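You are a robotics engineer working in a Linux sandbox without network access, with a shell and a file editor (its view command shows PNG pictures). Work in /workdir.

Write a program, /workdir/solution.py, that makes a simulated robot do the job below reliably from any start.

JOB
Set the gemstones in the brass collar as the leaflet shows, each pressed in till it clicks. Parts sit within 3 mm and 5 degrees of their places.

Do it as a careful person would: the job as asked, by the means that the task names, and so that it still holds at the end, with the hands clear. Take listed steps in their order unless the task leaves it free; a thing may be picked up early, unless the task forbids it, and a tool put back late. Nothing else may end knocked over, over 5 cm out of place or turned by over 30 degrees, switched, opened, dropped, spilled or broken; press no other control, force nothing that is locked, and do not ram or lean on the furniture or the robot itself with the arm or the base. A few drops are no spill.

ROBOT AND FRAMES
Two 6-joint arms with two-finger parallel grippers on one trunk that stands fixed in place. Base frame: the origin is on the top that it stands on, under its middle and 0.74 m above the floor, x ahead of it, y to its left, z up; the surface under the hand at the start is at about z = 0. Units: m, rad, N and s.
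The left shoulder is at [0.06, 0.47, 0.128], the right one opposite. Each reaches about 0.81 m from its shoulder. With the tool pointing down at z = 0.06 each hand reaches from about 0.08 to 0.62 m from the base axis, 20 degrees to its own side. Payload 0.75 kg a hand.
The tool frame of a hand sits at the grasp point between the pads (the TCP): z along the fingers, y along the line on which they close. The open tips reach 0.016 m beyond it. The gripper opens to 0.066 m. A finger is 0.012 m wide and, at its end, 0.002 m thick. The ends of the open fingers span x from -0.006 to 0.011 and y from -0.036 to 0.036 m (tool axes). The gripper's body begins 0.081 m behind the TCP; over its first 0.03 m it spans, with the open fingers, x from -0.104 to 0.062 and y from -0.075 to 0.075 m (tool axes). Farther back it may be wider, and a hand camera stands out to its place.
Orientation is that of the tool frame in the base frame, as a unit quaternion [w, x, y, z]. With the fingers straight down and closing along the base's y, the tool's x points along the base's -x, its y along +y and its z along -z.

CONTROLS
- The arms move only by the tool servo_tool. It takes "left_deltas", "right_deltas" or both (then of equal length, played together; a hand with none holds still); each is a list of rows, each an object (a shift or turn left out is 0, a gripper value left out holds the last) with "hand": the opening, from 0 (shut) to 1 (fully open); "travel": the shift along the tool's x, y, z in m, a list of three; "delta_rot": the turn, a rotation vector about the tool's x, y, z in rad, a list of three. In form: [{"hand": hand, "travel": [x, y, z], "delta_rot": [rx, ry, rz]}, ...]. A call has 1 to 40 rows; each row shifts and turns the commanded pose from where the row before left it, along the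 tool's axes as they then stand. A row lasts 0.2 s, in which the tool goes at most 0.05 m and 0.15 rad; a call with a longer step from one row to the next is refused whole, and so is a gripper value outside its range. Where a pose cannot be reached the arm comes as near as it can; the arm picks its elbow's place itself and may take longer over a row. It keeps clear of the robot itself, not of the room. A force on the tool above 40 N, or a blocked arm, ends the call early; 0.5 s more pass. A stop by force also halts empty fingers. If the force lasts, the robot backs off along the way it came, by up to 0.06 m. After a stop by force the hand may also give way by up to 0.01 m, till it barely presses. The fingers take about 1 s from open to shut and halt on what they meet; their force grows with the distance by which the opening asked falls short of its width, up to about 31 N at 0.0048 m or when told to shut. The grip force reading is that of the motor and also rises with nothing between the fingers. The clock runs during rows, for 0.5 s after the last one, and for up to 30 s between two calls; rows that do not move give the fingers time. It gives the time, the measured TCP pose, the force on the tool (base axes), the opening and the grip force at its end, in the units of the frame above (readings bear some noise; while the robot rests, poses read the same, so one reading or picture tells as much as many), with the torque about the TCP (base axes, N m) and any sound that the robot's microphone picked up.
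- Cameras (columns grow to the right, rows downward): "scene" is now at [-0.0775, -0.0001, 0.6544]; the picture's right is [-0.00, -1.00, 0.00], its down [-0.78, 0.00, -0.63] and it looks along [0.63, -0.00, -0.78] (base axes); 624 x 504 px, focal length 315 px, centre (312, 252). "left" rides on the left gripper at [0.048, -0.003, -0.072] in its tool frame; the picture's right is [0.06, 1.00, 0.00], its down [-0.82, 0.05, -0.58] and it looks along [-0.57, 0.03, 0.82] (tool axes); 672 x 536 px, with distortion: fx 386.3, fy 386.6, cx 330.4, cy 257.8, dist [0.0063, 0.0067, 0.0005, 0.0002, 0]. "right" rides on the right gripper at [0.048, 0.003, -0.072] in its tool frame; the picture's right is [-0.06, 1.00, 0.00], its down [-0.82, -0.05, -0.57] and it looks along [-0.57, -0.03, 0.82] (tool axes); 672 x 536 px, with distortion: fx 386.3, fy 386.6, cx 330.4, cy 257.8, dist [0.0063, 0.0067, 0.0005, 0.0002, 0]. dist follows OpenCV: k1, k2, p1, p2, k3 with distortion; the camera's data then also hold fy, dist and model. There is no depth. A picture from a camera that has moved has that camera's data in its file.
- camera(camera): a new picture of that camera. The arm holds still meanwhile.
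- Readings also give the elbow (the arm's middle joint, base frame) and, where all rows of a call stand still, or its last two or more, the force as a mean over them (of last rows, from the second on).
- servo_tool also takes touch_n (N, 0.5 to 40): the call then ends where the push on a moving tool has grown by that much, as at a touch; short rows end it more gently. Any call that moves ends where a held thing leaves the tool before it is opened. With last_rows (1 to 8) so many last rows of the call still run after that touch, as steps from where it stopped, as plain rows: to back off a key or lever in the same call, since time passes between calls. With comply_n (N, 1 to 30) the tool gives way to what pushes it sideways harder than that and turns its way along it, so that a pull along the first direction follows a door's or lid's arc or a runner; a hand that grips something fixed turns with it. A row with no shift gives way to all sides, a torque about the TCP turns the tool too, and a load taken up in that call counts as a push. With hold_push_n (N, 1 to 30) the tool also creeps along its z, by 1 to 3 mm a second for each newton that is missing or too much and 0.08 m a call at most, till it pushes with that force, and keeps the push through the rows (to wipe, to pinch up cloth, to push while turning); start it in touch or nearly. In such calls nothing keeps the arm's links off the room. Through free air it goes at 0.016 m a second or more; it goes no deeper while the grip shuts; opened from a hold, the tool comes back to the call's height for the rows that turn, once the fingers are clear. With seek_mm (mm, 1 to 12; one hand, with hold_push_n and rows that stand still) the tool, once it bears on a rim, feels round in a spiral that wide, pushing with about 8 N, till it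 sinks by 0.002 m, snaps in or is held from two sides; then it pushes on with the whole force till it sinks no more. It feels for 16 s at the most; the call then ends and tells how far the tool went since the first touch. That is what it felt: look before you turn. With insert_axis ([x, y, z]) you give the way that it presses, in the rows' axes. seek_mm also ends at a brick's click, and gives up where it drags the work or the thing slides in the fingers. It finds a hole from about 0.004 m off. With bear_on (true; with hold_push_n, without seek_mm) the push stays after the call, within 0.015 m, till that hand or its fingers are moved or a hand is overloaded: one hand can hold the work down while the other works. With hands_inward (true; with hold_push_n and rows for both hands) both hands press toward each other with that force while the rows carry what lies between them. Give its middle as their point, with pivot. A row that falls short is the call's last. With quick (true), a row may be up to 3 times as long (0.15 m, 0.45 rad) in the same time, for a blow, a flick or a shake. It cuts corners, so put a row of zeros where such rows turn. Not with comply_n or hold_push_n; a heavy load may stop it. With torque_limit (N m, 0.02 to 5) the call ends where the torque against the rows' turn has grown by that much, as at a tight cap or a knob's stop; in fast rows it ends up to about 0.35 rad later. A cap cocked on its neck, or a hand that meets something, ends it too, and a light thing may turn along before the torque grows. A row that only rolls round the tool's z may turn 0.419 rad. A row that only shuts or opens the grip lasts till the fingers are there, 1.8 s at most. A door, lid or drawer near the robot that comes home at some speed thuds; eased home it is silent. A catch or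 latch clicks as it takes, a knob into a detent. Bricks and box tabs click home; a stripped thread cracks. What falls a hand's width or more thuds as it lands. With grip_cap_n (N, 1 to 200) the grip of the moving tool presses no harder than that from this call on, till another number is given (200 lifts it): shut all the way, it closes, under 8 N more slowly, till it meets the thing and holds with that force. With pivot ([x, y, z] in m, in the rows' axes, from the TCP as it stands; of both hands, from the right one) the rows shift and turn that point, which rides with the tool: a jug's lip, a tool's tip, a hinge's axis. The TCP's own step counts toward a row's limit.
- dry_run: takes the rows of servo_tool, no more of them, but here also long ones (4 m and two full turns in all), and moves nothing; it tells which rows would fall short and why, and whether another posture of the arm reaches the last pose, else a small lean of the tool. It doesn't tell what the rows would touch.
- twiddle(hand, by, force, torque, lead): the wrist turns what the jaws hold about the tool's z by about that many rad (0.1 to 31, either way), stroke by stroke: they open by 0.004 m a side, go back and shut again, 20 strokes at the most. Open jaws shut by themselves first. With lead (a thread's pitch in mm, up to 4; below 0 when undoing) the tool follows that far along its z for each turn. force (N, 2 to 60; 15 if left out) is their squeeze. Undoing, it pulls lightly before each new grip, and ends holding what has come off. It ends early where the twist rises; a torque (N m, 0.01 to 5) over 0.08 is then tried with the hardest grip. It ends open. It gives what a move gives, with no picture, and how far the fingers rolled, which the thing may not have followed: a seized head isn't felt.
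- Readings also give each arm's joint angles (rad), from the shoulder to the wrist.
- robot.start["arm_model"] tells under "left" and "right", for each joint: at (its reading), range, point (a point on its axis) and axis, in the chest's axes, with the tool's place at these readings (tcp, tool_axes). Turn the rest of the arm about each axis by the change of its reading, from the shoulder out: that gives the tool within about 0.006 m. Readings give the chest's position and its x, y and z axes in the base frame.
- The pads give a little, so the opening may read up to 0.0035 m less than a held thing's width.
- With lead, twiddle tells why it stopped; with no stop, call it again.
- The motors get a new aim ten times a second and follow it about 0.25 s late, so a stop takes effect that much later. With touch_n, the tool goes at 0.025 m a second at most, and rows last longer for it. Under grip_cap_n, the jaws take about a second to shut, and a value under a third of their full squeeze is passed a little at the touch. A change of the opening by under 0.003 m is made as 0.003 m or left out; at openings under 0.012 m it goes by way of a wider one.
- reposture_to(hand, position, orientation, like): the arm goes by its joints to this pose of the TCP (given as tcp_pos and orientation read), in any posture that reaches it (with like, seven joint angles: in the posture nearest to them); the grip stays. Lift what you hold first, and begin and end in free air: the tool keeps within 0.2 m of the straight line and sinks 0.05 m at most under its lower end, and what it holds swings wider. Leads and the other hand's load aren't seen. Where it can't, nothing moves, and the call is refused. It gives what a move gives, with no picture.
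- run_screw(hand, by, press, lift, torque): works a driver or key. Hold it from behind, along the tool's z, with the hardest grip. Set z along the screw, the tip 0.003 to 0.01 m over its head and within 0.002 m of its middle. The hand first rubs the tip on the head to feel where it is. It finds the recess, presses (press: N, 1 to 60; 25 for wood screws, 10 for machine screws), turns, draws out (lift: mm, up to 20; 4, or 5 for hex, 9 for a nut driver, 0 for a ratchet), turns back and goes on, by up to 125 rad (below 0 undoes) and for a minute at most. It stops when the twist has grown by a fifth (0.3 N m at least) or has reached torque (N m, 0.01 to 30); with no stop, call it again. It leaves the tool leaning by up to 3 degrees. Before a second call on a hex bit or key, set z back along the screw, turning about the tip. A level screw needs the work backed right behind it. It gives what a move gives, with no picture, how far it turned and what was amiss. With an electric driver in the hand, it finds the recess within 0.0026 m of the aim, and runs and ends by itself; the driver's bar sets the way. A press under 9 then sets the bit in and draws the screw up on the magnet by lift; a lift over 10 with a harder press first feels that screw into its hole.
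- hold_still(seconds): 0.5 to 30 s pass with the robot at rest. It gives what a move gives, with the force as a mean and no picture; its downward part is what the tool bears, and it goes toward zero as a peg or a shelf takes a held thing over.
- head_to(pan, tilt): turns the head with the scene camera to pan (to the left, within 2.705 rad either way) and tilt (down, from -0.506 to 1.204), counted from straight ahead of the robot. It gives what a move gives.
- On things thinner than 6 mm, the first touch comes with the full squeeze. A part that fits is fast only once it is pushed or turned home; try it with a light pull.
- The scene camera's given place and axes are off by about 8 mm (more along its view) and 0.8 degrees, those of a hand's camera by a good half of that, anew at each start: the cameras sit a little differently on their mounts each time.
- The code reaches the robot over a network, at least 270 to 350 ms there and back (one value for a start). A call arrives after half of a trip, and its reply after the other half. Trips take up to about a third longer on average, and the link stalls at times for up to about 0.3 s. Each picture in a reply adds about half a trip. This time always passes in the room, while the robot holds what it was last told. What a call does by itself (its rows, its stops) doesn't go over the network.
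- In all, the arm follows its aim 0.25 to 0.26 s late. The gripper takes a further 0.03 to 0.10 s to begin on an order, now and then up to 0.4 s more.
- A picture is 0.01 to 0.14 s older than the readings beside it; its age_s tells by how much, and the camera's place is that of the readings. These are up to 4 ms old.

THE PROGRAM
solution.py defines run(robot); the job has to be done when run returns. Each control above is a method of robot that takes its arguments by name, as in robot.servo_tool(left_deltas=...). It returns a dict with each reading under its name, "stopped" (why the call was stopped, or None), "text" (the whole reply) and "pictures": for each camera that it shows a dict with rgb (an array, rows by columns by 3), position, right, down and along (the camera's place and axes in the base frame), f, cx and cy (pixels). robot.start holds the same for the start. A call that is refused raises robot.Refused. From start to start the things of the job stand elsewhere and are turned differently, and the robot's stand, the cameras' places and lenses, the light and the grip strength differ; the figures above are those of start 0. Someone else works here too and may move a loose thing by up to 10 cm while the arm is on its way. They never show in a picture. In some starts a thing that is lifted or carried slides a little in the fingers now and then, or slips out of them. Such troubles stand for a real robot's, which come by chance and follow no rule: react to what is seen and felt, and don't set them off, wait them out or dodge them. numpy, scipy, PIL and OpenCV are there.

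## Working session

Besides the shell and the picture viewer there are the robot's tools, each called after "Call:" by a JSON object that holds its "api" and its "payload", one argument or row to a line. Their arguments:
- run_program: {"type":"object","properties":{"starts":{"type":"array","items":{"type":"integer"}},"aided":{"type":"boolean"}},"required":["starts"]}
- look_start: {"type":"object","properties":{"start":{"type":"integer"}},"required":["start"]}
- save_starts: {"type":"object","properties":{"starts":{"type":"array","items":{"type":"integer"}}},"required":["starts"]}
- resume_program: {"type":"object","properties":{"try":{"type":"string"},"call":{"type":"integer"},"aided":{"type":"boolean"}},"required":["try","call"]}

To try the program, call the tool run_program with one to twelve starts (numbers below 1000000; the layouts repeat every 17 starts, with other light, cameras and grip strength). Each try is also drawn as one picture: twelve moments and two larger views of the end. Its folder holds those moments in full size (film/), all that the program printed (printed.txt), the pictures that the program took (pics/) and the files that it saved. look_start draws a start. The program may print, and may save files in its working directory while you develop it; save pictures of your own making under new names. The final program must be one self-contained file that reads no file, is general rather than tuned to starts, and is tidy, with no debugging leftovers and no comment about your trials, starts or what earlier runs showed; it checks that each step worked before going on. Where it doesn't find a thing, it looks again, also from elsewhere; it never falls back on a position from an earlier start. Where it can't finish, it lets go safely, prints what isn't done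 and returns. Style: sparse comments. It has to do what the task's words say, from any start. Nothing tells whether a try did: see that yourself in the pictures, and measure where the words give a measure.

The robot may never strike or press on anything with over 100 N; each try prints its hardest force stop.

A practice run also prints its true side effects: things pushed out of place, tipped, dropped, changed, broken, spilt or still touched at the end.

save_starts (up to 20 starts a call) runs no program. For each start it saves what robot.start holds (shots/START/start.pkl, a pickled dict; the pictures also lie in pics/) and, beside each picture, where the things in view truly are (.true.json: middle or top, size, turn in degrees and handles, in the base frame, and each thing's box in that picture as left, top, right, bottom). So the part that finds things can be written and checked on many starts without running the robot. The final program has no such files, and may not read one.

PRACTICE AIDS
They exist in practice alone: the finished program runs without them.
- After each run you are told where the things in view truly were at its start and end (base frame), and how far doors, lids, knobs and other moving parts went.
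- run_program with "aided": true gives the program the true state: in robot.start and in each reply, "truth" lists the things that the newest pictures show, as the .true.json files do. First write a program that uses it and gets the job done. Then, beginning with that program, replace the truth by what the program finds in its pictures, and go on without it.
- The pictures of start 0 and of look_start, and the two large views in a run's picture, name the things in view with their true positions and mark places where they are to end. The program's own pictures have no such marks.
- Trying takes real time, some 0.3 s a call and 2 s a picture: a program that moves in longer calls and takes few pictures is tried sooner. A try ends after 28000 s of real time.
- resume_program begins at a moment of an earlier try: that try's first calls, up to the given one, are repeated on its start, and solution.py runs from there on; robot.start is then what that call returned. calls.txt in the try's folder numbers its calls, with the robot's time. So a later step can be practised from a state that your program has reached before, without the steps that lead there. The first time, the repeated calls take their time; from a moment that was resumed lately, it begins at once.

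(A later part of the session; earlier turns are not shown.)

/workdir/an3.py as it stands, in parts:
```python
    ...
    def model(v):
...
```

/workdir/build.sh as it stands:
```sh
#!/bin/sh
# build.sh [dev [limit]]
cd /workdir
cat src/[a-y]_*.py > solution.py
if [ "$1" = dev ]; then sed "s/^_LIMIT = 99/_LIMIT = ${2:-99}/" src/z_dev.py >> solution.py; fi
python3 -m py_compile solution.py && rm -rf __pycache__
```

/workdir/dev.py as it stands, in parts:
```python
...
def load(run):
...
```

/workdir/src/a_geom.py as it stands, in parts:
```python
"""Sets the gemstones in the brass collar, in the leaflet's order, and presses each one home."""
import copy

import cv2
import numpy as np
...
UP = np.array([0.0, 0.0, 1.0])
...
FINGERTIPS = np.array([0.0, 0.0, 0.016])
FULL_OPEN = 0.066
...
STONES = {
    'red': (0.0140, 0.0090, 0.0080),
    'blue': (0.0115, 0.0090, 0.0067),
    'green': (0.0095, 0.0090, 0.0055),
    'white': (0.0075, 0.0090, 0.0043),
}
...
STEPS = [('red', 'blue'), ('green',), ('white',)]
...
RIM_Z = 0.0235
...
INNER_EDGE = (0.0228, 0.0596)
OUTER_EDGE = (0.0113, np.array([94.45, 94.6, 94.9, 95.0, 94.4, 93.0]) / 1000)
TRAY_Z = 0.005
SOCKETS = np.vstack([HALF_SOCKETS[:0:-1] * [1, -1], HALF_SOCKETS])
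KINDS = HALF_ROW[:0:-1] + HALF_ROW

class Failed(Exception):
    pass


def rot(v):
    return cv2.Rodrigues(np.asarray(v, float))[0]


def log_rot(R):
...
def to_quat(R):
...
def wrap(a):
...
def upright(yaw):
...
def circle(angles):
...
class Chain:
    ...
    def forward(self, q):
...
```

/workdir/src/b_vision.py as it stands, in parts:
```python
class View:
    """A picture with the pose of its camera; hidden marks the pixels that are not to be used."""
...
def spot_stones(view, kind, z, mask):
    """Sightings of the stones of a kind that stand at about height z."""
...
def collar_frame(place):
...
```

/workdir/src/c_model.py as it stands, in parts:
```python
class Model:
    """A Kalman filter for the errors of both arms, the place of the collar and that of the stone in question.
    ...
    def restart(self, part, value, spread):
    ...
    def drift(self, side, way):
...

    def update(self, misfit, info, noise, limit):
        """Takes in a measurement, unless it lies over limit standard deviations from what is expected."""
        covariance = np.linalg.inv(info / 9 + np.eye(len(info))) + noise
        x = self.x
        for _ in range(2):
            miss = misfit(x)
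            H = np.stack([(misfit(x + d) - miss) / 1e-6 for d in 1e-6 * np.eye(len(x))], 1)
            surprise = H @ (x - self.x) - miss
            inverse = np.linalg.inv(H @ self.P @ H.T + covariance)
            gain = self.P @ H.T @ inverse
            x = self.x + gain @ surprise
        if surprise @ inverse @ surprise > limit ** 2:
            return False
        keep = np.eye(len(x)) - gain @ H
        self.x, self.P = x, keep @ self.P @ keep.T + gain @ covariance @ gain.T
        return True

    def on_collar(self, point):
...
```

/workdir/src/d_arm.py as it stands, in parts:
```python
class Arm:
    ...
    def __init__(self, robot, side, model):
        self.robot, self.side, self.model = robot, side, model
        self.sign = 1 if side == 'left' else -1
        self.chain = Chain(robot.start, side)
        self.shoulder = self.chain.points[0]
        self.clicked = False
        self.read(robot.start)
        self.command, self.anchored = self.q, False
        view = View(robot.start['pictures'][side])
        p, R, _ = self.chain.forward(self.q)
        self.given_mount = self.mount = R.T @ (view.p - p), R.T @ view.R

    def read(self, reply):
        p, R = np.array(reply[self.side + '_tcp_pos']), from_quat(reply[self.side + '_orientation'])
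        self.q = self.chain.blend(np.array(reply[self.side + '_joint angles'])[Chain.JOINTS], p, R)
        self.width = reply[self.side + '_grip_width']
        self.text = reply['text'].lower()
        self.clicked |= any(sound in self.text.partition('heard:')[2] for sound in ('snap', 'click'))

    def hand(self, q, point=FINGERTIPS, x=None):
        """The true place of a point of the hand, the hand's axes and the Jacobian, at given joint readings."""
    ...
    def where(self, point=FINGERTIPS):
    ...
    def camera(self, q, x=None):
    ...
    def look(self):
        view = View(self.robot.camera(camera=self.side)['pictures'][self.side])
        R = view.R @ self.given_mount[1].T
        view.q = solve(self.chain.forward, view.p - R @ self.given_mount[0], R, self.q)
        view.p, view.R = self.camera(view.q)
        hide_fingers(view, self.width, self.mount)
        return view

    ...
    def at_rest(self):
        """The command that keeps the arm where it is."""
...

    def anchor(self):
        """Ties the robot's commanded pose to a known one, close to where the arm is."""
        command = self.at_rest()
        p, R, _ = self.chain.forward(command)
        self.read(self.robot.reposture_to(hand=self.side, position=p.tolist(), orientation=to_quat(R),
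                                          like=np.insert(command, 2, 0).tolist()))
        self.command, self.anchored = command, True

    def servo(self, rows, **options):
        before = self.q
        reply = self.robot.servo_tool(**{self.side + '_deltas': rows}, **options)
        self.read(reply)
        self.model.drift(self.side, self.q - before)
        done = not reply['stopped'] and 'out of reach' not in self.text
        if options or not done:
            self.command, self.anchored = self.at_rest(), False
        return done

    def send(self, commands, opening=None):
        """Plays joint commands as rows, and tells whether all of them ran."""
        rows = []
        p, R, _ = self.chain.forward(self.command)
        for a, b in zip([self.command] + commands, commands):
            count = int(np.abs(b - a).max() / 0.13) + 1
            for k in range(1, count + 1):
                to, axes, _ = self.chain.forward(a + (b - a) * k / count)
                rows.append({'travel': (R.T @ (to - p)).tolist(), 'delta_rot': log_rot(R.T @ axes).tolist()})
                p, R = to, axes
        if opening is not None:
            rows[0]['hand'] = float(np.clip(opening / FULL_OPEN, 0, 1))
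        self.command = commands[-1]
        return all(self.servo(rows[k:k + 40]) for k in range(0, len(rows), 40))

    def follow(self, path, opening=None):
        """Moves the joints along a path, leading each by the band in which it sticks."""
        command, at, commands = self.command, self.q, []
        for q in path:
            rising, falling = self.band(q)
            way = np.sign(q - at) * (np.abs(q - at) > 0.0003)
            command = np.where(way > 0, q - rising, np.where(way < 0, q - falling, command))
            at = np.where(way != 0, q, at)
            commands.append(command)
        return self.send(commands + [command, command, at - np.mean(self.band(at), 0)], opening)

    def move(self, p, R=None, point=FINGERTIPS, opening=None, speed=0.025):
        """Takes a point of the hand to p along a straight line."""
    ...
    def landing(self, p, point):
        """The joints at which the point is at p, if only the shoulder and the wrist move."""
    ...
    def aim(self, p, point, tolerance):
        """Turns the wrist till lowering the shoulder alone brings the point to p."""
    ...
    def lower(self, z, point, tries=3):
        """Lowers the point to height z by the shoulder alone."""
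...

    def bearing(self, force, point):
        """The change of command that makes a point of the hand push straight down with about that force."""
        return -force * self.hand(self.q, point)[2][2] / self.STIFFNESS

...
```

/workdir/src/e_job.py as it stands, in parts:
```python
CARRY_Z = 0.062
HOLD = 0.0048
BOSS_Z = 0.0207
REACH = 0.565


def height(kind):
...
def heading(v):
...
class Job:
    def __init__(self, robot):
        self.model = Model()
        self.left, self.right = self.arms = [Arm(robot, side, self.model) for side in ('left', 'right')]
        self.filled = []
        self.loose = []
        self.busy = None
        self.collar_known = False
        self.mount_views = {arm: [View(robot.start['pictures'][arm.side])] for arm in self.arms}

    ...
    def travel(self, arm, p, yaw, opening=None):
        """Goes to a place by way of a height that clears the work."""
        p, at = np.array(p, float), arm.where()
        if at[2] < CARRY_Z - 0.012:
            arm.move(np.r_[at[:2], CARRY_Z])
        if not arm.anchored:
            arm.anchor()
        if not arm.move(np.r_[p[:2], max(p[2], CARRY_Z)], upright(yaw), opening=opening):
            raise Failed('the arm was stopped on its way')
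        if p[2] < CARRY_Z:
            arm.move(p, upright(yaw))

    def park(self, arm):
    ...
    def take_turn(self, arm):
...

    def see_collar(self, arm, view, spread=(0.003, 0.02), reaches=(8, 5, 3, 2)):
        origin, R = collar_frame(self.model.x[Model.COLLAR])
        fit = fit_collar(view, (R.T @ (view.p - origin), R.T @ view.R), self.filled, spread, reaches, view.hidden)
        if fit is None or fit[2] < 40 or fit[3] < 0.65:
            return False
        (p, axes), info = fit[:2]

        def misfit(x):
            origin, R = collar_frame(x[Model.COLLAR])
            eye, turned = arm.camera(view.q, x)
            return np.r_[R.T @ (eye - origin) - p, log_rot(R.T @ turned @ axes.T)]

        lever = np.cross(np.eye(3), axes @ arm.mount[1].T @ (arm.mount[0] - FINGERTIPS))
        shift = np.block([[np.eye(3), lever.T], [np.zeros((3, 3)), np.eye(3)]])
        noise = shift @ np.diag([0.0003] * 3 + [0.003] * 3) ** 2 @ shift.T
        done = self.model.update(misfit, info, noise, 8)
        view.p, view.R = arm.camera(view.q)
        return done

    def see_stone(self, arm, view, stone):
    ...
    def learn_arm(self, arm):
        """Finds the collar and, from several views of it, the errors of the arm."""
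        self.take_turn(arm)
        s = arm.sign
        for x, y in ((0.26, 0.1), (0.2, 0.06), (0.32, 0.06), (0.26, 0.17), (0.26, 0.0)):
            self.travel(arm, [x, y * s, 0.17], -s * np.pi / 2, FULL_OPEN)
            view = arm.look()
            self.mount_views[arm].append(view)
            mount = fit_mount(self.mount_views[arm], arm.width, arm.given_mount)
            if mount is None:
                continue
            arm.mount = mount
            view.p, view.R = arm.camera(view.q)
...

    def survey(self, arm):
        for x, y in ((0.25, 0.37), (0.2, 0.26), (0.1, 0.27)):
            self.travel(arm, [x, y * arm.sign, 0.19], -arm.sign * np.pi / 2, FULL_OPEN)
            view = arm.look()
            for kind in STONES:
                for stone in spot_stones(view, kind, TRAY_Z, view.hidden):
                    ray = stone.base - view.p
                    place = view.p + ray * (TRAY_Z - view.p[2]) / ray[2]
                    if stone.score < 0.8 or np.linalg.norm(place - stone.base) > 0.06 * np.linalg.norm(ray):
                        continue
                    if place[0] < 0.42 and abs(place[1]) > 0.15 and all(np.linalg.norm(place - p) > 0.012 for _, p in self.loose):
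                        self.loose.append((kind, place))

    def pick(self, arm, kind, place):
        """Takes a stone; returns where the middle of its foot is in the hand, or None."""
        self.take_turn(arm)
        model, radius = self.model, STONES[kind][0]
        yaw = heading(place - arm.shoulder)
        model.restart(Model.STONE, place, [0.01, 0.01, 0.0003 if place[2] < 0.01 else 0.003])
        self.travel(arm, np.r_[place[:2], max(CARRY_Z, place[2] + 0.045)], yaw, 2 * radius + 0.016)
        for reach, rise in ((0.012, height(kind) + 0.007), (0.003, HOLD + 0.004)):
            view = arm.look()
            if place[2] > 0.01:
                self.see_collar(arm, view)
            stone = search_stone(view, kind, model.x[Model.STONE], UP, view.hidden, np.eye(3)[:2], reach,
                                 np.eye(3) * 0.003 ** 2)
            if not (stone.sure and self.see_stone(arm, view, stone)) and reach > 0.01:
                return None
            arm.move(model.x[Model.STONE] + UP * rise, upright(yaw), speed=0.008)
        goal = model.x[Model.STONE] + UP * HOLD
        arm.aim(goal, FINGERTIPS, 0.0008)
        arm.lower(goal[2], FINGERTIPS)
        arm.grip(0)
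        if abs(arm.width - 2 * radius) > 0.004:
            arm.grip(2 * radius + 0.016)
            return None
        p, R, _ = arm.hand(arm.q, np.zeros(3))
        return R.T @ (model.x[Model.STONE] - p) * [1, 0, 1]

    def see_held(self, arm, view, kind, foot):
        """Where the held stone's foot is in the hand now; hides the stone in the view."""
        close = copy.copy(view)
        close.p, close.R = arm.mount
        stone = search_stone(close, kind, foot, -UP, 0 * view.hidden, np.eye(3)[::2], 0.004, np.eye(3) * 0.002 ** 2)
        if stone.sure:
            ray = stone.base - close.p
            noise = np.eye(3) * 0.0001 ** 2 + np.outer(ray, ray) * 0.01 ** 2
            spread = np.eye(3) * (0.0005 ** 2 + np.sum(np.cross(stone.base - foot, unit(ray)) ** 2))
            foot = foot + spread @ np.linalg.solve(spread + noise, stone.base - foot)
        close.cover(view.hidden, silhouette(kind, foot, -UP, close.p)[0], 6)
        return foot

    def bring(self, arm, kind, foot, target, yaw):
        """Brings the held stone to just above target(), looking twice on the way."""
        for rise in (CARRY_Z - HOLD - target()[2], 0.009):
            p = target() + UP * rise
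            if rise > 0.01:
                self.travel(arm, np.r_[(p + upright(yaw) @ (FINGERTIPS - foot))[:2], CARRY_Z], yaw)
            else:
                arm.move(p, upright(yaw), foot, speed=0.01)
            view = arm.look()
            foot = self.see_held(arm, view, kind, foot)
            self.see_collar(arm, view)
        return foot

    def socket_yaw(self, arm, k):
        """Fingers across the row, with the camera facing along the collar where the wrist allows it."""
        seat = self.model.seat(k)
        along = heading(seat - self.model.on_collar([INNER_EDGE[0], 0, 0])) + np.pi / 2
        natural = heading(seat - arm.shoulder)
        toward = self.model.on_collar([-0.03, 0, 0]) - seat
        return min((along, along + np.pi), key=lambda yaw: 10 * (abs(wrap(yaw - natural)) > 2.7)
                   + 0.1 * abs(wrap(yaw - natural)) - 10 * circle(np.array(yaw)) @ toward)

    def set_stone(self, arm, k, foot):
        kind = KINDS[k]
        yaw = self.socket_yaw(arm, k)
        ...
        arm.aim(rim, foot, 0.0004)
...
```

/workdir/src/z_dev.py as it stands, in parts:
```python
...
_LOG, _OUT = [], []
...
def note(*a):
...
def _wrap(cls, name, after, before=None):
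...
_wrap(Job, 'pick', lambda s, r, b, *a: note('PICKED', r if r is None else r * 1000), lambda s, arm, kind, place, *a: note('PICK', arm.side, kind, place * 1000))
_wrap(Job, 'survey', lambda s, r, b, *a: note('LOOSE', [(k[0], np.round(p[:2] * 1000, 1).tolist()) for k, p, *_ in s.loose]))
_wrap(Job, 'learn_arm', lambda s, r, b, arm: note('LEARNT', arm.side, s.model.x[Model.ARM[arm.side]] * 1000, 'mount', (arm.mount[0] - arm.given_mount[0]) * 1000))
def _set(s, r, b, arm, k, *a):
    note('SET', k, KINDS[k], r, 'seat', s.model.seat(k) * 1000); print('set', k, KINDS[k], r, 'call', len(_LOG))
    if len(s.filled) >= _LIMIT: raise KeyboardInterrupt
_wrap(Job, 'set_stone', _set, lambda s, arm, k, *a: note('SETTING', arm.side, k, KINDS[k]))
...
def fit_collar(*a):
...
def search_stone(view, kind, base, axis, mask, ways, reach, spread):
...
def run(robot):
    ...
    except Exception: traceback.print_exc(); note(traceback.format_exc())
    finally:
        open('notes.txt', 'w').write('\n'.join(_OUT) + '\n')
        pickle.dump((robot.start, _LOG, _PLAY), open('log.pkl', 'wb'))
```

```bash
cd /workdir && ls shots | head -50; python3 - <<'E'
import json,glob
for s in sorted(glob.glob('shots/*'),key=lambda s:int(s.split('/')[1]))[:17]:
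    f=glob.glob(s+'/pics/*scene.true.json')
    t=json.load(open(f[0]))
    if s.endswith('/0'): print(json.dumps(t)[:1500])
E
```

```text
0
1
10
11
12
13
14
15
16
2
3
4
5
6
7
8
9
{"time_s": 0.0, "things": [{"name": "red gemstone", "centre": [0.241, 0.261, 0.014], "size": [0.028, 0.028, 0.017], "yaw": -76.0, "tilt": 0, "foot_top_z": [0.005, 0.022], "box": [184, 314, 198, 327]}, {"name": "white gemstone", "centre": [0.249, -0.304, 0.012], "size": [0.015, 0.015, 0.013], "yaw": -78.0, "tilt": 0, "foot_top_z": [0.005, 0.018], "box": [441, 312, 449, 320]}, {"name": "white gemstone", "centre": [0.265, -0.377, 0.012], "size": [0.015, 0.015, 0.013], "yaw": -78.0, "tilt": 0, "foot_top_z": [0.005, 0.018], "box": [471, 305, 480, 313]}, {"name": "blue gemstone", "centre": [0.311, 0.222, 0.013], "size": [0.023, 0.023, 0.016], "yaw": -76.0, "tilt": 0, "foot_top_z": [0.005, 0.021], "box": [209, 288, 220, 298]}, {"name": "blue gemstone", "centre": [0.172, 0.297, 0.013], "size": [0.023, 0.023, 0.016], "yaw": -76.0, "tilt": 0, "foot_top_z": [0.005, 0.021], "box": [159, 345, 172, 357]}, {"name": "white gemstone", "centre": [0.305, -0.303, 0.012], "size": [0.015, 0.015, 0.013], "yaw": -78.0, "tilt": 0, "foot_top_z": [0.005, 0.018], "box": [434, 290, 442, 298]}, {"name": "white gemstone", "centre": [0.321, -0.376, 0.012], "size": [0.015, 0.015, 0.013], "yaw": -78.0, "tilt": 0, "foot_top_z": [0.005, 0.018], "box": [463, 284, 471, 292]}, {"name": "green gemstone", "centre": [0.284, 0.326, 0.012], "size": [0.019, 0.019, 0.014], "yaw": -76.0, "tilt": 0, "foot_top_z": [0.005, 0.02], "box": [162, 299, 172, 308]}, {"name": "green gemstone", "centre": [0.198, 0.194, 0.012], "size"
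```

```bash
cd /workdir && cp -r src src_v1 && rm src/x_exp.py && python3 - <<'E'
import re
s=open('src/a_geom.py').read()
s=s.replace('''class Failed(Exception):
    pass
''','''class Failed(Exception):
    pass


class Dropped(Failed):
    pass
''')
open('src/a_geom.py','w').write(s)

s=open('src/d_arm.py').read()
s=s.replace('''        self.clicked = False
        self.read(robot.start)
        self.command, self.anchored = self.q, False
''','''        self.clicked, self.holding = False, 0
        self.read(robot.start)
        self.command, self.aimed = self.q, None
''')
s=s.replace('''        self.text = reply['text'].lower()
        self.clicked |= any(sound in self.text.partition('heard:')[2] for sound in ('snap', 'click'))
''','''        self.listen(reply)

    def listen(self, reply):
        self.clicked |= bool(re.search('heard:.*(snap|click)', reply['text'].lower()))
''')
s=s.replace('''        view = View(self.robot.camera(camera=self.side)['pictures'][self.side])
''','''        reply = self.robot.camera(camera=self.side)
        self.listen(reply)
        view = View(reply['pictures'][self.side])
''')
a=s.index('    def anchor(self):');b=s.index('    def follow(self')
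s=s[:a]+'''    def anchor(self):
        """Ties the robot's commanded pose to a known one, close to where the arm is."""
        self.command = self.at_rest()
        self.aimed = p, R = self.chain.forward(self.command)[:2]
        try:
            self.read(self.robot.reposture_to(hand=self.side, position=p.tolist(), orientation=to_quat(R),
                                              like=np.insert(self.command, 2, 0).tolist()))
        except self.robot.Refused:
            self.command, self.aimed = self.q, self.chain.forward(self.q)[:2]

    def servo(self, rows):
        before = self.q
        reply = self.robot.servo_tool(**{self.side + '_deltas': rows})
        self.read(reply)
        self.model.drift(self.side, self.q - before)
        done = not reply['stopped'] and 'out of reach' not in reply['text']
        if not done:
            self.anchor()
        if self.width < self.holding - 0.005:
            self.holding = 0
            raise Dropped('a stone slipped out of the fingers')
        return done

    def send(self, commands, opening=None):
        """Plays joint commands as rows, and tells whether all of them ran."""
        rows = []
        p, R = self.aimed
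        for a, b in zip([self.command] + commands, commands):
            count = int(np.abs(b - a).max() / 0.13) + 1
            for k in range(1, count + 1):
                to, axes, _ = self.chain.forward(a + (b - a) * k / count)
                # The robot keeps four decimals of a row, so the remainder is carried into the next.
                shift, turn = np.round(R.T @ (to - p), 4), np.round(log_rot(R.T @ axes), 4)
                rows.append({'travel': shift.tolist(), 'delta_rot': turn.tolist()})
                p, R = p + R @ shift, R @ rot(turn)
        if opening is not None:
            rows[0]['hand'] = float(np.clip(opening / FULL_OPEN, 0, 1))
        self.command, self.aimed = commands[-1], (p, R)
        return all(self.servo(rows[k:k + 40]) for k in range(0, len(rows), 40))

'''+s[b:]
a=s.index('    def bearing(self')
s=s[:a]+'''    def stir(self, p, point):
        """Bears lightly on the point and rubs it in small circles about p."""
        middle = self.command + (self.landing(p, point) - self.q) * self.WRIST + [0, 0.004, 0, 0, 0, 0]
        sizes = np.r_[np.linspace(0.006, 0.02, 8), np.linspace(0.02, 0, 16), 0]
        turns = circle(np.arange(len(sizes)) * np.pi / 4) * sizes[:, None]
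        self.send([middle + np.r_[0, 0, 0, turn] for turn in turns])

    def press(self, lowest):
        """Presses straight down with the fingertips, harder step by step, till a click is heard."""
        rest = self.at_rest()
        for force in range(4, 27, 2):
            if self.clicked or self.where()[2] < lowest:
                break
            if not self.send([rest - force * self.hand(self.q)[2][2] / self.STIFFNESS] * 4):
                break
        return self.clicked

    def grip(self, opening):
        self.holding = 0
        self.send([self.at_rest()])
        self.send([self.command] * 3, opening)
'''
open('src/d_arm.py','w').write(s)
s=open('src/a_geom.py').read()
s=s.replace('import copy\n','import copy\nimport re\n')
open('src/a_geom.py','w').write(s)
E
python3 - <<'E'
import json,glob,numpy as np
for s in sorted(glob.glob('/workdir/shots/*'),key=lambda s:int(s.split('/')[-1])):
    t=json.load(open(glob.glob(s+'/pics/*scene.true.json')[0]))['things']
    print(s.split('/')[-1],[(x['name'][:7],x['centre'][:2],x['size'][:2],x['yaw']) for x in t if 'gem' not in x['name'] and 'leaf' not in x['name']])
E
```

```text
0 [('brass c', [0.313, -0.04], [0.189, 0.167], -90.0), ('large s', [0.241, 0.261], [0.19, 0.2], -76.0)]
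1 [('brass c', [0.313, -0.04], [0.189, 0.167], -90.0), ('large s', [0.282, 0.233], [0.19, 0.2], -74.0), ('small s', [0.297, -0.327], [0.19, 0.2], -76.0)]
2 [('brass c', [0.313, 0.01], [0.189, 0.167], -90.0), ('large s', [0.234, 0.284], [0.19, 0.2], -57.0), ('small s', [0.279, -0.261], [0.19, 0.2], -79.0)]
3 [('brass c', [0.213, 0.01], [0.189, 0.167], -90.0), ('large s', [0.237, 0.31], [0.19, 0.2], -104.0)]
4 [('brass c', [0.313, -0.04], [0.189, 0.167], -90.0), ('large s', [0.287, 0.266], [0.19, 0.2], -105.0), ('small s', [0.281, -0.316], [0.19, 0.2], -74.0)]
5 [('brass c', [0.263, 0.01], [0.189, 0.167], -90.0), ('large s', [0.252, 0.294], [0.19, 0.2], -87.0)]
6 [('brass c', [0.213, -0.04], [0.189, 0.167], -90.0)]
7 [('brass c', [0.263, 0.01], [0.189, 0.167], -90.0), ('large s', [0.218, 0.263], [0.19, 0.2], -78.0), ('small s', [0.119, -0.233], [0.19, 0.2], -71.0)]
8 [('brass c', [0.313, -0.04], [0.189, 0.167], -90.0), ('small s', [0.329, -0.34], [0.19, 0.2], -96.0), ('large s', [0.267, 0.246], [0.19, 0.2], -95.0)]
9 [('brass c', [0.213, -0.04], [0.189, 0.167], -90.0), ('large s', [0.205, 0.249], [0.19, 0.2], -74.0)]
10 [('brass c', [0.313, 0.01], [0.189, 0.167], -90.0), ('large s', [0.28, 0.284], [0.19, 0.2], -65.0), ('small s', [0.187, -0.258], [0.19, 0.2], -68.0)]
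11 [('brass c', [0.313, 0.01], [0.189, 0.167], -90.0), ('large s', [0.276, 0.306], [0.19, 0.2], -110.0), ('small s', [0.252, -0.238], [0.19, 0.2], -96.0)]
12 [('brass c', [0.313, 0.01], [0.189, 0.167], -90.0), ('large s', [0.3, 0.251], [0.19, 0.2], -99.0), ('small s', [0.219, -0.264], [0.19, 0.2], -72.0)]
13 [('brass c', [0.263, 0.01], [0.189, 0.167], -90.0), ('small s', [0.221, -0.246], [0.19, 0.2], -51.0)]
14 [('brass c', [0.263, 0.01], [0.189, 0.167], -90.0), ('large s', [0.264, 0.316], [0.19, 0.2], -128.0), ('small s', [0.238, -0.286], [0.19, 0.2], -91.0)]
15 [('brass c', [0.313, -0.04], [0.189, 0.167], -90.0), ('large s', [0.273, 0.259], [0.19, 0.2], -122.0), ('small s', [0.241, -0.279], [0.19, 0.2], -93.0)]
16 [('brass c', [0.263, 0.01], [0.189, 0.167], -90.0), ('large s', [0.252, 0.308], [0.19, 0.2], -92.0)]
```

```bash
cd /workdir && python3 - <<'E'
s=open('src/e_job.py').read()
s=s.replace('''        if at[2] < CARRY_Z - 0.012:
            arm.move(np.r_[at[:2], CARRY_Z])
        if not arm.anchored:
            arm.anchor()
''','''        if at[2] < CARRY_Z - 0.012:
            arm.move(np.r_[at[:2], CARRY_Z])
''')
s=s.replace('''REACH = 0.565
''','''STAND_Z = 0.018
REACH = 0.565
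LOOKOUTS = [(0.22, 0.36), (0.2, 0.26), (0.1, 0.28), (0.32, 0.3), (0.3, 0.43), (0.26, 0.15), (0.14, 0.14), (0.38, 0.17)]
''')
a=s.index('    def survey(self');b=s.index('    def pick(self')
s=s[:a]+'''    def support(self, p):
        """The height of what a stone at this place stands on; a tray's floor is taken for the table."""
        origin, R = collar_frame(self.model.x[Model.COLLAR])
        x, y, _ = R.T @ (p - origin)
        if np.hypot(x - INNER_EDGE[0], y) < INNER_EDGE[1]:
            return BOSS_Z
        if np.hypot(x - OUTER_EDGE[0], y) < OUTER_EDGE[1][0]:
            return RIM_Z
        return STAND_Z if abs(x) < 0.11 and abs(y) < 0.115 else TRAY_Z

    def is_fixture(self, p):
        """Whether a stone that is set, or a bolt of the clamps, is at this place."""
        places = [self.model.seat(k) for k in self.filled] + [self.model.on_collar([0.02, y, 0]) for y in (-0.135, 0.135)]
        return any(np.linalg.norm((p - place)[:2]) < 0.012 for place in places)

    def note_stones(self, view):
        for kind in STONES:
            for stone in spot_stones(view, kind, TRAY_Z, view.hidden):
                ray = stone.base - view.p
                place = view.p + ray * (self.support(stone.base) - view.p[2]) / ray[2]
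                if stone.score < 0.8 or np.linalg.norm(place - stone.base) > 0.06 * np.linalg.norm(ray):
                    continue
                if place[0] < 0.45 and not self.is_fixture(place):
                    if all(np.linalg.norm((place - p)[:2]) > 0.012 for _, p in self.loose):
                        self.loose.append((kind, place))

    def find(self, kind, near):
        """Gives the place of a loose stone of this kind, looking round till one is known."""
        lookouts = [(arm, np.array([x, y * arm.sign, 0.19])) for arm in self.arms for x, y in LOOKOUTS]
        lookouts.sort(key=lambda lookout: np.linalg.norm((lookout[1] - near)[:2] - [0, 0.08 * lookout[0].sign]))
        for arm, lookout in lookouts + [(None, None)]:
            known = [i for i, stone in enumerate(self.loose) if stone[0] == kind]
            if known:
                return self.loose.pop(min(known, key=lambda i: np.linalg.norm(self.loose[i][1] - near)))[1]
            if arm:
                self.take_turn(arm)
                self.travel(arm, lookout, -arm.sign * np.pi / 2, FULL_OPEN)
                self.note_stones(arm.look())
        raise Failed(f'no loose {kind} stone was found')

    def pick_yaw(self, arm, kind, place):
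        """The hand's heading, turned where need be so that the fingers miss the other stones."""
        def cost(turn):
            across = circle(np.array(turn + np.pi / 2)) * (STONES[kind][0] + 0.009)
            gaps = [np.linalg.norm((p - place - side * across)[:2]) - STONES[other][0]
                    for other, p in self.loose for side in (-1, 1)]
            return abs(wrap(turn - natural)) + 500 * max(0, 0.012 - min(gaps, default=1))

        natural = heading(place - arm.shoulder) + (0, 1.0, -1.0, 0.5, -1.5)[self.misses % 5]
        return min(natural + np.arange(-1.5, 1.6, 0.25), key=cost)

'''+s[b:]
a=s.index('    def pick(self');b=s.index('    def see_held')
s=s[:a]+'''    def pick(self, arm, kind, place, yaw):
        """Takes a stone; returns where the middle of its foot is in the hand."""
        self.take_turn(arm)
        model, radius = self.model, STONES[kind][0]
        model.restart(Model.STONE, place, [0.01, 0.01, 0.0003])
        self.travel(arm, np.r_[place[:2], max(CARRY_Z, place[2] + 0.045)], yaw, 2 * radius + 0.015)
        for reach, rise in ((0.012, height(kind) + 0.007), (0.003, HOLD + 0.004)):
            view = arm.look()
            if place[2] > 0.01:
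                self.see_collar(arm, view)
            stone = search_stone(view, kind, model.x[Model.STONE], UP, view.hidden, np.eye(3)[:2], reach,
                                 np.eye(3) * 0.003 ** 2)
            if not (stone.sure and self.see_stone(arm, view, stone)) and (reach > 0.01 or stone.score < 0.4):
                self.note_stones(view)
                raise Failed(f'a {kind} stone is no longer where it was seen')
            arm.move(model.x[Model.STONE] + UP * rise, upright(yaw), speed=0.008)
        goal = model.x[Model.STONE] + UP * HOLD
        arm.aim(goal, FINGERTIPS, 0.0008)
        arm.lower(goal[2], FINGERTIPS)
        arm.grip(0)
        p, R, _ = arm.hand(arm.q, np.zeros(3))
        foot = R.T @ (model.x[Model.STONE] - p) * [1, 0, 1]
        if abs(arm.width - 2 * radius + 0.001) > 0.003 or not 0.019 < foot[2] < 0.023:
            arm.grip(2 * radius + 0.015)
            self.misses += 1
            self.loose.append((kind, model.x[Model.STONE].copy()))
            raise Failed(f'the fingers did not close well on a {kind} stone')
        arm.holding = arm.width
        return foot

'''+s[b:]
a=s.index('    def bring(self');b=s.index('    def socket_yaw')
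s=s[:a]+'''    def hover(self, arm, kind, foot):
        """Looks at the held stone and the collar; returns where the stone's foot is in the hand."""
        view = arm.look()
        foot = self.see_held(arm, view, kind, foot)
        self.see_collar(arm, view)
        return foot

    def bring(self, arm, kind, foot, target, yaw):
        """Brings the held stone over a point of the collar's frame."""
        self.travel(arm, np.r_[(self.model.on_collar(target) + upright(yaw) @ (FINGERTIPS - foot))[:2], CARRY_Z], yaw)
        return self.hover(arm, kind, foot)

'''+s[b:]
a=s.index('    def set_stone(self')
s=s[:a]+'''    def enter(self, arm, k, foot, yaw):
        """Lowers the held stone into the mouth of its socket; tells whether it sank in."""
        kind, lip = KINDS[k], np.r_[SOCKETS[k], RIM_Z]
        foot = self.bring(arm, kind, foot, lip, yaw)
        for _ in range(4):
            arm.move(self.model.on_collar(lip) + UP * 0.005, upright(yaw), foot, speed=0.007)
            foot = self.hover(arm, kind, foot)
            goal = self.model.on_collar(lip)
            arm.aim(goal, foot, 0.0006)
            arm.lower(goal[2] - 0.005, foot, 1)
            arm.stir(goal, foot)
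            self.model.nudge()
            if arm.clicked or arm.where(foot)[2] < goal[2] - 0.0009:
                return True
        return False

    def let_go(self, arm, kind):
        """Opens the fingers and lifts them just over the stone."""
        arm.grip(2 * STONES[kind][0] + 0.008)
        arm.move(arm.where() + UP * (height(kind) + 0.008), speed=0.01)

    def see_set(self, arm, k):
        """The stone at a socket, as a place at the height of the seat; None if it is not there."""
        view = arm.look()
        self.see_collar(arm, view, also=[k])
        seat = self.model.seat(k) + UP * 0.0005
        stone = search_stone(view, KINDS[k], seat, UP, view.hidden, np.eye(3)[:2], 0.004, np.eye(3) * 0.001 ** 2)
        ray = stone.base + UP * 0.006 - view.p
        return stone.base + ray * (seat[2] - stone.base[2]) / ray[2] if stone.score > 0.5 else None

    def press_home(self, arm, k, yaw):
        """Presses on the dome with the fingertips a little apart; tells whether the stone clicked."""
        top = self.model.seat(k) + UP * height(KINDS[k])
        arm.move(top + UP * 0.007, upright(yaw), opening=0.004, speed=0.005)
        arm.aim(top, FINGERTIPS, 0.0008)
        arm.lower(top[2] - 0.002, FINGERTIPS, 1)
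        if arm.where()[2] < top[2] + 0.003:
            arm.press(top[2] - 0.003)
        arm.move(top + UP * 0.015, speed=0.01)
        self.model.nudge()
        return arm.clicked

    def set_stone(self, arm, k, foot):
        kind, yaw = KINDS[k], self.socket_yaw(arm, k)
        arm.clicked = False
        self.enter(arm, k, foot, yaw)
        self.let_go(arm, kind)
        place = self.see_set(arm, k)
        if not arm.clicked and place is not None and np.linalg.norm((place - self.model.seat(k))[:2]) < 0.003:
            self.press_home(arm, k, yaw)
        if not arm.clicked:
            raise Failed(f'a {kind} stone did not click')
        self.filled.append(k)

    def stand_on_boss(self, arm, kind, foot):
        """Stands the held stone on the boss inside the collar, where both arms reach it."""
        middle = self.model.on_collar([INNER_EDGE[0], 0, BOSS_Z])
        target = np.array([INNER_EDGE[0] - 0.01, np.clip(-middle[1], -0.02, 0.02), BOSS_Z])
        yaw = heading(middle - arm.shoulder)
        foot = self.bring(arm, kind, foot, target, yaw)
        arm.move(self.model.on_collar(target) + UP * 0.005, upright(yaw), foot, speed=0.008)
        arm.lower(self.model.on_collar(target)[2] - 0.002, foot, 1)
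        place = np.r_[arm.where(foot)[:2], self.model.on_collar(target)[2]]
        self.let_go(arm, kind)
        return place

    def reach(self, arm, p):
        return np.linalg.norm((p - arm.shoulder)[:2])

    def fill(self, k):
        kind, seat = KINDS[k], self.model.seat(k)
        place = self.find(kind, self.last_place[kind])
        arm = min(self.arms, key=lambda arm: self.reach(arm, place))
        self.last_place[kind] = place
        foot = self.pick(arm, kind, place, self.pick_yaw(arm, kind, place))
        if self.reach(arm, seat) > REACH:
            place = self.stand_on_boss(arm, kind, foot)
            arm = self.other(arm)
            foot = self.pick(arm, kind, place, heading(place - arm.shoulder))
        self.set_stone(arm, k, foot)

    def run(self):
        for arm in (self.right, self.left):
            self.learn_arm(arm)
        for step in STEPS:
            for kind in step:
                for k in [k for k in range(len(KINDS)) if KINDS[k] == kind][::-1]:
                    for _ in range(3):
                        try:
                            self.fill(k)
                            break
                        except Failed as trouble:
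                            print(trouble)
        for arm in (self.busy, self.other(self.busy)):
            self.park(arm)


def run(robot):
    Job(robot).run()
'''
s=s.replace('''        self.busy = None
''','''        self.last_place = {kind: np.array([0.23, -0.27 if kind == 'white' else 0.27, 0]) for kind in STONES}
        self.misses = 0
        self.busy = None
''')
s=s.replace('''    def see_collar(self, arm, view, spread=(0.003, 0.02), reaches=(8, 5, 3, 2)):
        origin, R = collar_frame(self.model.x[Model.COLLAR])
        fit = fit_collar(view, (R.T @ (view.p - origin), R.T @ view.R), self.filled, spread, reaches, view.hidden)
''','''    def see_collar(self, arm, view, spread=(0.003, 0.02), reaches=(8, 5, 3, 2), also=()):
        origin, R = collar_frame(self.model.x[Model.COLLAR])
        pose = R.T @ (view.p - origin), R.T @ view.R
        fit = fit_collar(view, pose, [*self.filled, *also], spread, reaches, view.hidden)
''')
s=s.replace('''        self.take_turn(arm)
        s = arm.sign
''','''        self.take_turn(arm)
        s = arm.sign
''')
s=s.replace('''        self.filled = []
''','''        for arm in self.arms:
            arm.anchor()
        self.filled = []
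''',1)
open('src/e_job.py','w').write(s)
s=open('src/c_model.py').read()
s=s.replace('''    def update(self''','''    def nudge(self):
        """The collar may have shifted within its stops."""
        place = np.arange(3) + self.COLLAR.start
        self.P[place, place] += np.square([0.0005, 0.0005, 0.005])

    def update(self''')
open('src/c_model.py','w').write(s)

s=open('src/z_dev.py').read()
s=s.replace("_wrap(Job, 'survey',","_wrap(Job, 'note_stones',")
s=s.replace("""def _set(s, r, b, arm, k, *a):
    note('SET', k, KINDS[k], r, 'seat', s.model.seat(k) * 1000); print('set', k, KINDS[k], r, 'call', len(_LOG))
""","""_wrap(Arm, 'stir', lambda s, r, b, p, point: note('LAND', 'landed', b * 1000, 'stirred', (s.where(point) - p) * 1000, 'foot', point * 1000), lambda s, p, point: s.where(point) - p)
_wrap(Arm, 'press', lambda s, r, b, low: note('PRESS', r, 'calls', len(_LOG) - b[1], 'touch', (b[0][2] - low - 0.003) * 1000, 'moved', (s.where() - b[0]) * 1000, _LOG[-1][2].get(s.side + '_force')), lambda s, low: (s.where(), len(_LOG)))
_wrap(Job, 'see_set', lambda s, r, b, arm, k: note('SEEN', r if r is None else (r - s.model.seat(k)) * 1000))
_wrap(Job, 'enter', lambda s, r, b, *a: note('ENTERED', r))
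_print = print
def print(*a):
    note('PRINT', *a); _print(len(_LOG), *a)
def _set(s, r, b, arm, k, *a):
    note('SET', k, KINDS[k], r, 'seat', s.model.seat(k) * 1000)
""")
s=s.replace("    finally:\n","    finally:\n        _print('calls', len(_LOG), 'set', sum(' SET ' in x for x in _OUT))\n")
open('src/z_dev.py','w').write(s)
E
./build.sh dev && cat > nt.sh <<'E'
#!/bin/sh
# nt.sh run [pattern]
grep -E "${2:-LAND|PRESS|SEEN|SET|PICK|TEXT|PRINT|LOOSE|REFUSED|Error}" /workdir/runs/$1_*/notes.txt | cut -c1-${3:-170}
E
chmod +x nt.sh
```

```text
(no output)
```

Call:
{"api": "run_program", "payload": {
  "starts": [0]
}}

```text
start 0: the program ran to its end; ended at 130 s after 56 calls; force stops 0; side effects: jc stone0 is still touched; picture: runs/014_start0/film.png
truly, at the start (base frame, m): red gemstone middle [0.241, 0.261, 0.014], turned -76.0 degrees; white gemstone middle [0.249, -0.304, 0.012], turned -78.0 degrees; white gemstone middle [0.265, -0.377, 0.012], turned -78.0 degrees; blue gemstone middle [0.311, 0.222, 0.013], turned -76.0 degrees; blue gemstone middle [0.172, 0.297, 0.013], turned -76.0 degrees; white gemstone middle [0.305, -0.303, 0.012], turned -78.0 degrees; white gemstone middle [0.321, -0.376, 0.012], turned -78.0 degrees; green gemstone middle [0.284, 0.326, 0.012], turned -76.0 degrees; green gemstone middle [0.198, 0.194, 0.012], turned -76.0 degrees; white gemstone middle [0.361, -0.302, 0.012], turned -78.0 degrees; white gemstone middle [0.377, -0.375, 0.012], turned -78.0 degrees; green gemstone middle [0.255, 0.207, 0.012], turned -76.0 degrees; green gemstone middle [0.227, 0.315, 0.012], turned -76.0 degrees; brass collar middle [0.313, -0.04, 0.024], turned -90.0 degrees; large stone tray middle [0.241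, 0.261, 0.006], turned -76.0 degrees; leaflet middle [0.535, 0.206, 0.133], turned -90.0 degrees
truly, at the end (base frame, m): red gemstone middle [0.252, -0.04, 0.03], turned -116.0 degrees; white gemstone middle [0.249, -0.304, 0.012], turned -78.0 degrees; white gemstone middle [0.265, -0.377, 0.012], turned -78.0 degrees; blue gemstone middle [0.311, 0.222, 0.013], turned -76.0 degrees; blue gemstone middle [0.172, 0.297, 0.013], turned -76.0 degrees; white gemstone middle [0.305, -0.303, 0.012], turned -78.0 degrees; white gemstone middle [0.321, -0.376, 0.012], turned -78.0 degrees; green gemstone middle [0.198, 0.194, 0.012], turned -76.0 degrees; white gemstone middle [0.361, -0.302, 0.012], turned -78.0 degrees; white gemstone middle [0.377, -0.375, 0.012], turned -78.0 degrees; green gemstone middle [0.255, 0.207, 0.012], turned -76.0 degrees; green gemstone middle [0.227, 0.315, 0.012], turned -76.0 degrees; brass collar middle [0.313, -0.04, 0.024], turned -91.0 degrees; small stone tray middle [0.315, -0.347, 0.006], turned -78.0 degrees; large stone tray middle [0.241, 0.261, 0.006], turned -76.0 degrees; leaflet middle [0.535, 0.206, 0.133], turned -90.0 degrees
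Traceback (most recent call last):
  File "solution.py", line 1107, in run
    try: _run(_Spy(robot))
         ~~~~^^^^^^^^^^^^^
  File "solution.py", line 1039, in run
    Job(robot).run()
    ~~~~~~~~~~~~~~^^
  File "solution.py", line 1030, in run
    self.fill(k)
    ~~~~~~~~~^^^
  File "solution.py", line 1020, in fill
    self.set_stone(arm, k, foot)
    ~~~~~~~~~~~~~~^^^^^^^^^^^^^^
  File "solution.py", line 1069, in g
    r = f(s, *a, **k); after(s, r, b, *a, **k); return r
  File "solution.py", line 990, in set_stone
    self.press_home(arm, k, yaw)
    ~~~~~~~~~~~~~~~^^^^^^^^^^^^^
  File "solution.py", line 979, in press_home
    arm.move(top + UP * 0.015, speed=0.01)
    ~~~~~~~~^^^^^^^^^^^^^^^^^^^^^^^^^^^^^^
  File "solution.py", line 1069, in g
    r = f(s, *a, **k); after(s, r, b, *a, **k); return r
  File "solution.py", line 652, in move
    return self.follow(path, opening)
           ~~~~~~~~~~~^^^^^^^^^^^^^^^
  File "solution.py", line 638, in follow
    return self.send(commands + [command, command, at - np.mean(self.band(at), 0)], opening)
           ~~~~~~~~~^^^^^^^^^^^^^^^^^^^^^^^^^^^^^^^^^^^^^^^^^^^^^^^^^^^^^^^^^^^^^^^^^^^^^^^^
  File "solution.py", line 1069, in g
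    r = f(s, *a, **k); after(s, r, b, *a, **k); return r
  File "solution.py", line 627, in send
    return all(self.servo(rows[k:k + 40]) for k in range(0, len(rows), 40))
  File "solution.py", line 627, in <genexpr>
    return all(self.servo(rows[k:k + 40]) for k in range(0, len(rows), 40))
               ~~~~~~~~~~^^^^^^^^^^^^^^^^
  File "solution.py", line 601, in servo
    reply = self.robot.servo_tool(**{self.side + '_deltas': rows})
  File "solution.py", line 1055, in call
    try: r = getattr(s.r, name)(**kw)
             ~~~~~~~~~~~~~~~~~~^^^^^^
Refused: row 1 steps farther than a row can; nothing moved
calls 56 set 0
```

```bash
cd /workdir && tail -n 62 runs/014*/notes.txt | cut -c1-330 | head -48
```

```text
  49   search red score 0.96 outline 0.86 off [0.29, 0.65, 2.2]
  49 SEEN [0.39, -0.21, 0.5]
  50       l tip [254.32, -40.79, 42.29] lag [1, 35, 3, 0, 4, -1] F [-1.5, 4.4, -4.1] w 3.5 0.0
  50    move err [-0.24, -0.28, -2.96]
  50    aim True at [-0.24, -0.28, 4.04]
  51       l tip [254.41, -40.93, 40.23] lag [1, 2, 3, 0, 4, 0] F [-3.2, 11.6, 4.5] w 3.5 0.1
  51    lower False dz 3.99
  52       l tip [254.41, -41.02, 40.14] lag [1, 9, 1, 0, 1, 0] F [-3.4, 7.6, 3.4] w 3.5 0.1
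  53       l tip [254.39, -40.92, 40.05] lag [0, 0, -2, 1, 2, 0] F [1.5, -1.1, 8.5] w 3.5 0.0
  54       l tip [254.28, -40.71, 39.94] lag [0, -10, -5, 0, 3, -2] F [-4.7, 11.4, 6.5] w 3.5 0.0
  55    TEXT None ['heard: snap']
  55       l tip [254.26, -40.82, 38.99] lag [0, -16, -10, 1, 3, -3] F [1.5, -7.6, 20.3] w 3.5 0.0
  55 PRESS True calls 4 touch 1.99 moved [-0.15, 0.1, -1.25] [1.5, -7.6, 20.3]
  56 REFUSED servo_tool row 1 steps farther than a row can; nothing moved
  56 Traceback (most recent call last):
  File "solution.py", line 1107, in run
    try: _run(_Spy(robot))
         ~~~~^^^^^^^^^^^^^
  File "solution.py", line 1039, in run
    Job(robot).run()
    ~~~~~~~~~~~~~~^^
  File "solution.py", line 1030, in run
    self.fill(k)
    ~~~~~~~~~^^^
  File "solution.py", line 1020, in fill
    self.set_stone(arm, k, foot)
    ~~~~~~~~~~~~~~^^^^^^^^^^^^^^
  File "solution.py", line 1069, in g
    r = f(s, *a, **k); after(s, r, b, *a, **k); return r
  File "solution.py", line 990, in set_stone
    self.press_home(arm, k, yaw)
    ~~~~~~~~~~~~~~~^^^^^^^^^^^^^
  File "solution.py", line 979, in press_home
    arm.move(top + UP * 0.015, speed=0.01)
    ~~~~~~~~^^^^^^^^^^^^^^^^^^^^^^^^^^^^^^
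  File "solution.py", line 1069, in g
    r = f(s, *a, **k); after(s, r, b, *a, **k); return r
  File "solution.py", line 652, in move
    return self.follow(path, opening)
           ~~~~~~~~~~~^^^^^^^^^^^^^^^
  File "solution.py", line 638, in follow
    return self.send(commands + [command, command, at - np.mean(self.band(at), 0)], opening)
           ~~~~~~~~~^^^^^^^^^^^^^^^^^^^^^^^^^^^^^^^^^^^^^^^^^^^^^^^^^^^^^^^^^^^^^^^^^^^^^^^^
  File "solution.py", line 1069, in g
    r = f(s, *a, **k); after(s, r, b, *a, **k); return r
  File "solution.py", line 627, in send
    return all(self.servo(rows[k:k + 40]) for k in range(0, len(rows), 40))
  File "solution.py", line 627, in <genexpr>
```

```bash
cd /workdir && python3 - <<'E'
s=open('src/d_arm.py').read()
s=s.replace('''            count = int(np.abs(b - a).max() / 0.13) + 1
''','''            step = self.chain.forward((a + b) / 2)[2] @ (b - a)
            count = int(max(np.linalg.norm(step[:3]) / 0.04, np.linalg.norm(step[3:]) / 0.13)) + 1
''')
s=s.replace('''                break
        return self.clicked
''','''                break
        self.send([self.at_rest()] * 2)
        return self.clicked
''')
open('src/d_arm.py','w').write(s)
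E
./build.sh dev
```

```text
(no output)
```

Call:
{"api": "run_program", "payload": {
  "starts": [0]
}}

```text
start 0: the program ran to its end; ended at 1109 s after 548 calls; force stops 0; side effects: none; picture: runs/015_start0/film.png
truly, at the start (base frame, m): red gemstone middle [0.241, 0.261, 0.014], turned -76.0 degrees; white gemstone middle [0.249, -0.304, 0.012], turned -78.0 degrees; white gemstone middle [0.265, -0.377, 0.012], turned -78.0 degrees; blue gemstone middle [0.311, 0.222, 0.013], turned -76.0 degrees; blue gemstone middle [0.172, 0.297, 0.013], turned -76.0 degrees; white gemstone middle [0.305, -0.303, 0.012], turned -78.0 degrees; white gemstone middle [0.321, -0.376, 0.012], turned -78.0 degrees; green gemstone middle [0.284, 0.326, 0.012], turned -76.0 degrees; green gemstone middle [0.198, 0.194, 0.012], turned -76.0 degrees; white gemstone middle [0.361, -0.302, 0.012], turned -78.0 degrees; white gemstone middle [0.377, -0.375, 0.012], turned -78.0 degrees; green gemstone middle [0.255, 0.207, 0.012], turned -76.0 degrees; green gemstone middle [0.227, 0.315, 0.012], turned -76.0 degrees; brass collar middle [0.313, -0.04, 0.024], turned -90.0 degrees; large stone tray middle [0.241, 0.261, 0.006], turned -76.0 degrees; leaflet middle [0.535, 0.206, 0.133], turned -90.0 degrees
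truly, at the end (base frame, m): red gemstone middle [0.253, -0.041, 0.03], turned -114.0 degrees; white gemstone middle [0.339, 0.036, 0.028], turned 105.0 degrees; white gemstone middle [0.341, -0.116, 0.028], turned 24.0 degrees; blue gemstone middle [0.273, -0.092, 0.029], turned -23.0 degrees; blue gemstone middle [0.272, 0.01, 0.029], turned -145.0 degrees; white gemstone middle [0.292, 0.027, 0.028], turned 50.0 degrees; white gemstone middle [0.294, -0.108, 0.028], turned -7.0 degrees; green gemstone middle [0.315, 0.035, 0.028], turned 154.0 degrees; green gemstone middle [0.364, -0.108, 0.028], turned 12.0 degrees; white gemstone middle [0.258, -0.013, 0.028], turned -91.0 degrees; white gemstone middle [0.259, -0.069, 0.028], turned -41.0 degrees; green gemstone middle [0.317, -0.116, 0.028], turned 22.0 degrees; green gemstone middle [0.363, 0.029, 0.028], turned 129.0 degrees; large stone tray middle [0.241, 0.261, 0.006], turned -76.0 degrees; small stone tray middle [0.315, -0.347, 0.006], turned -78.0 degrees; brass collar middle [0.314, -0.04, 0.024], turned -89.0 degrees
283 the fingers did not close well on a green stone
calls 548 set 13
```

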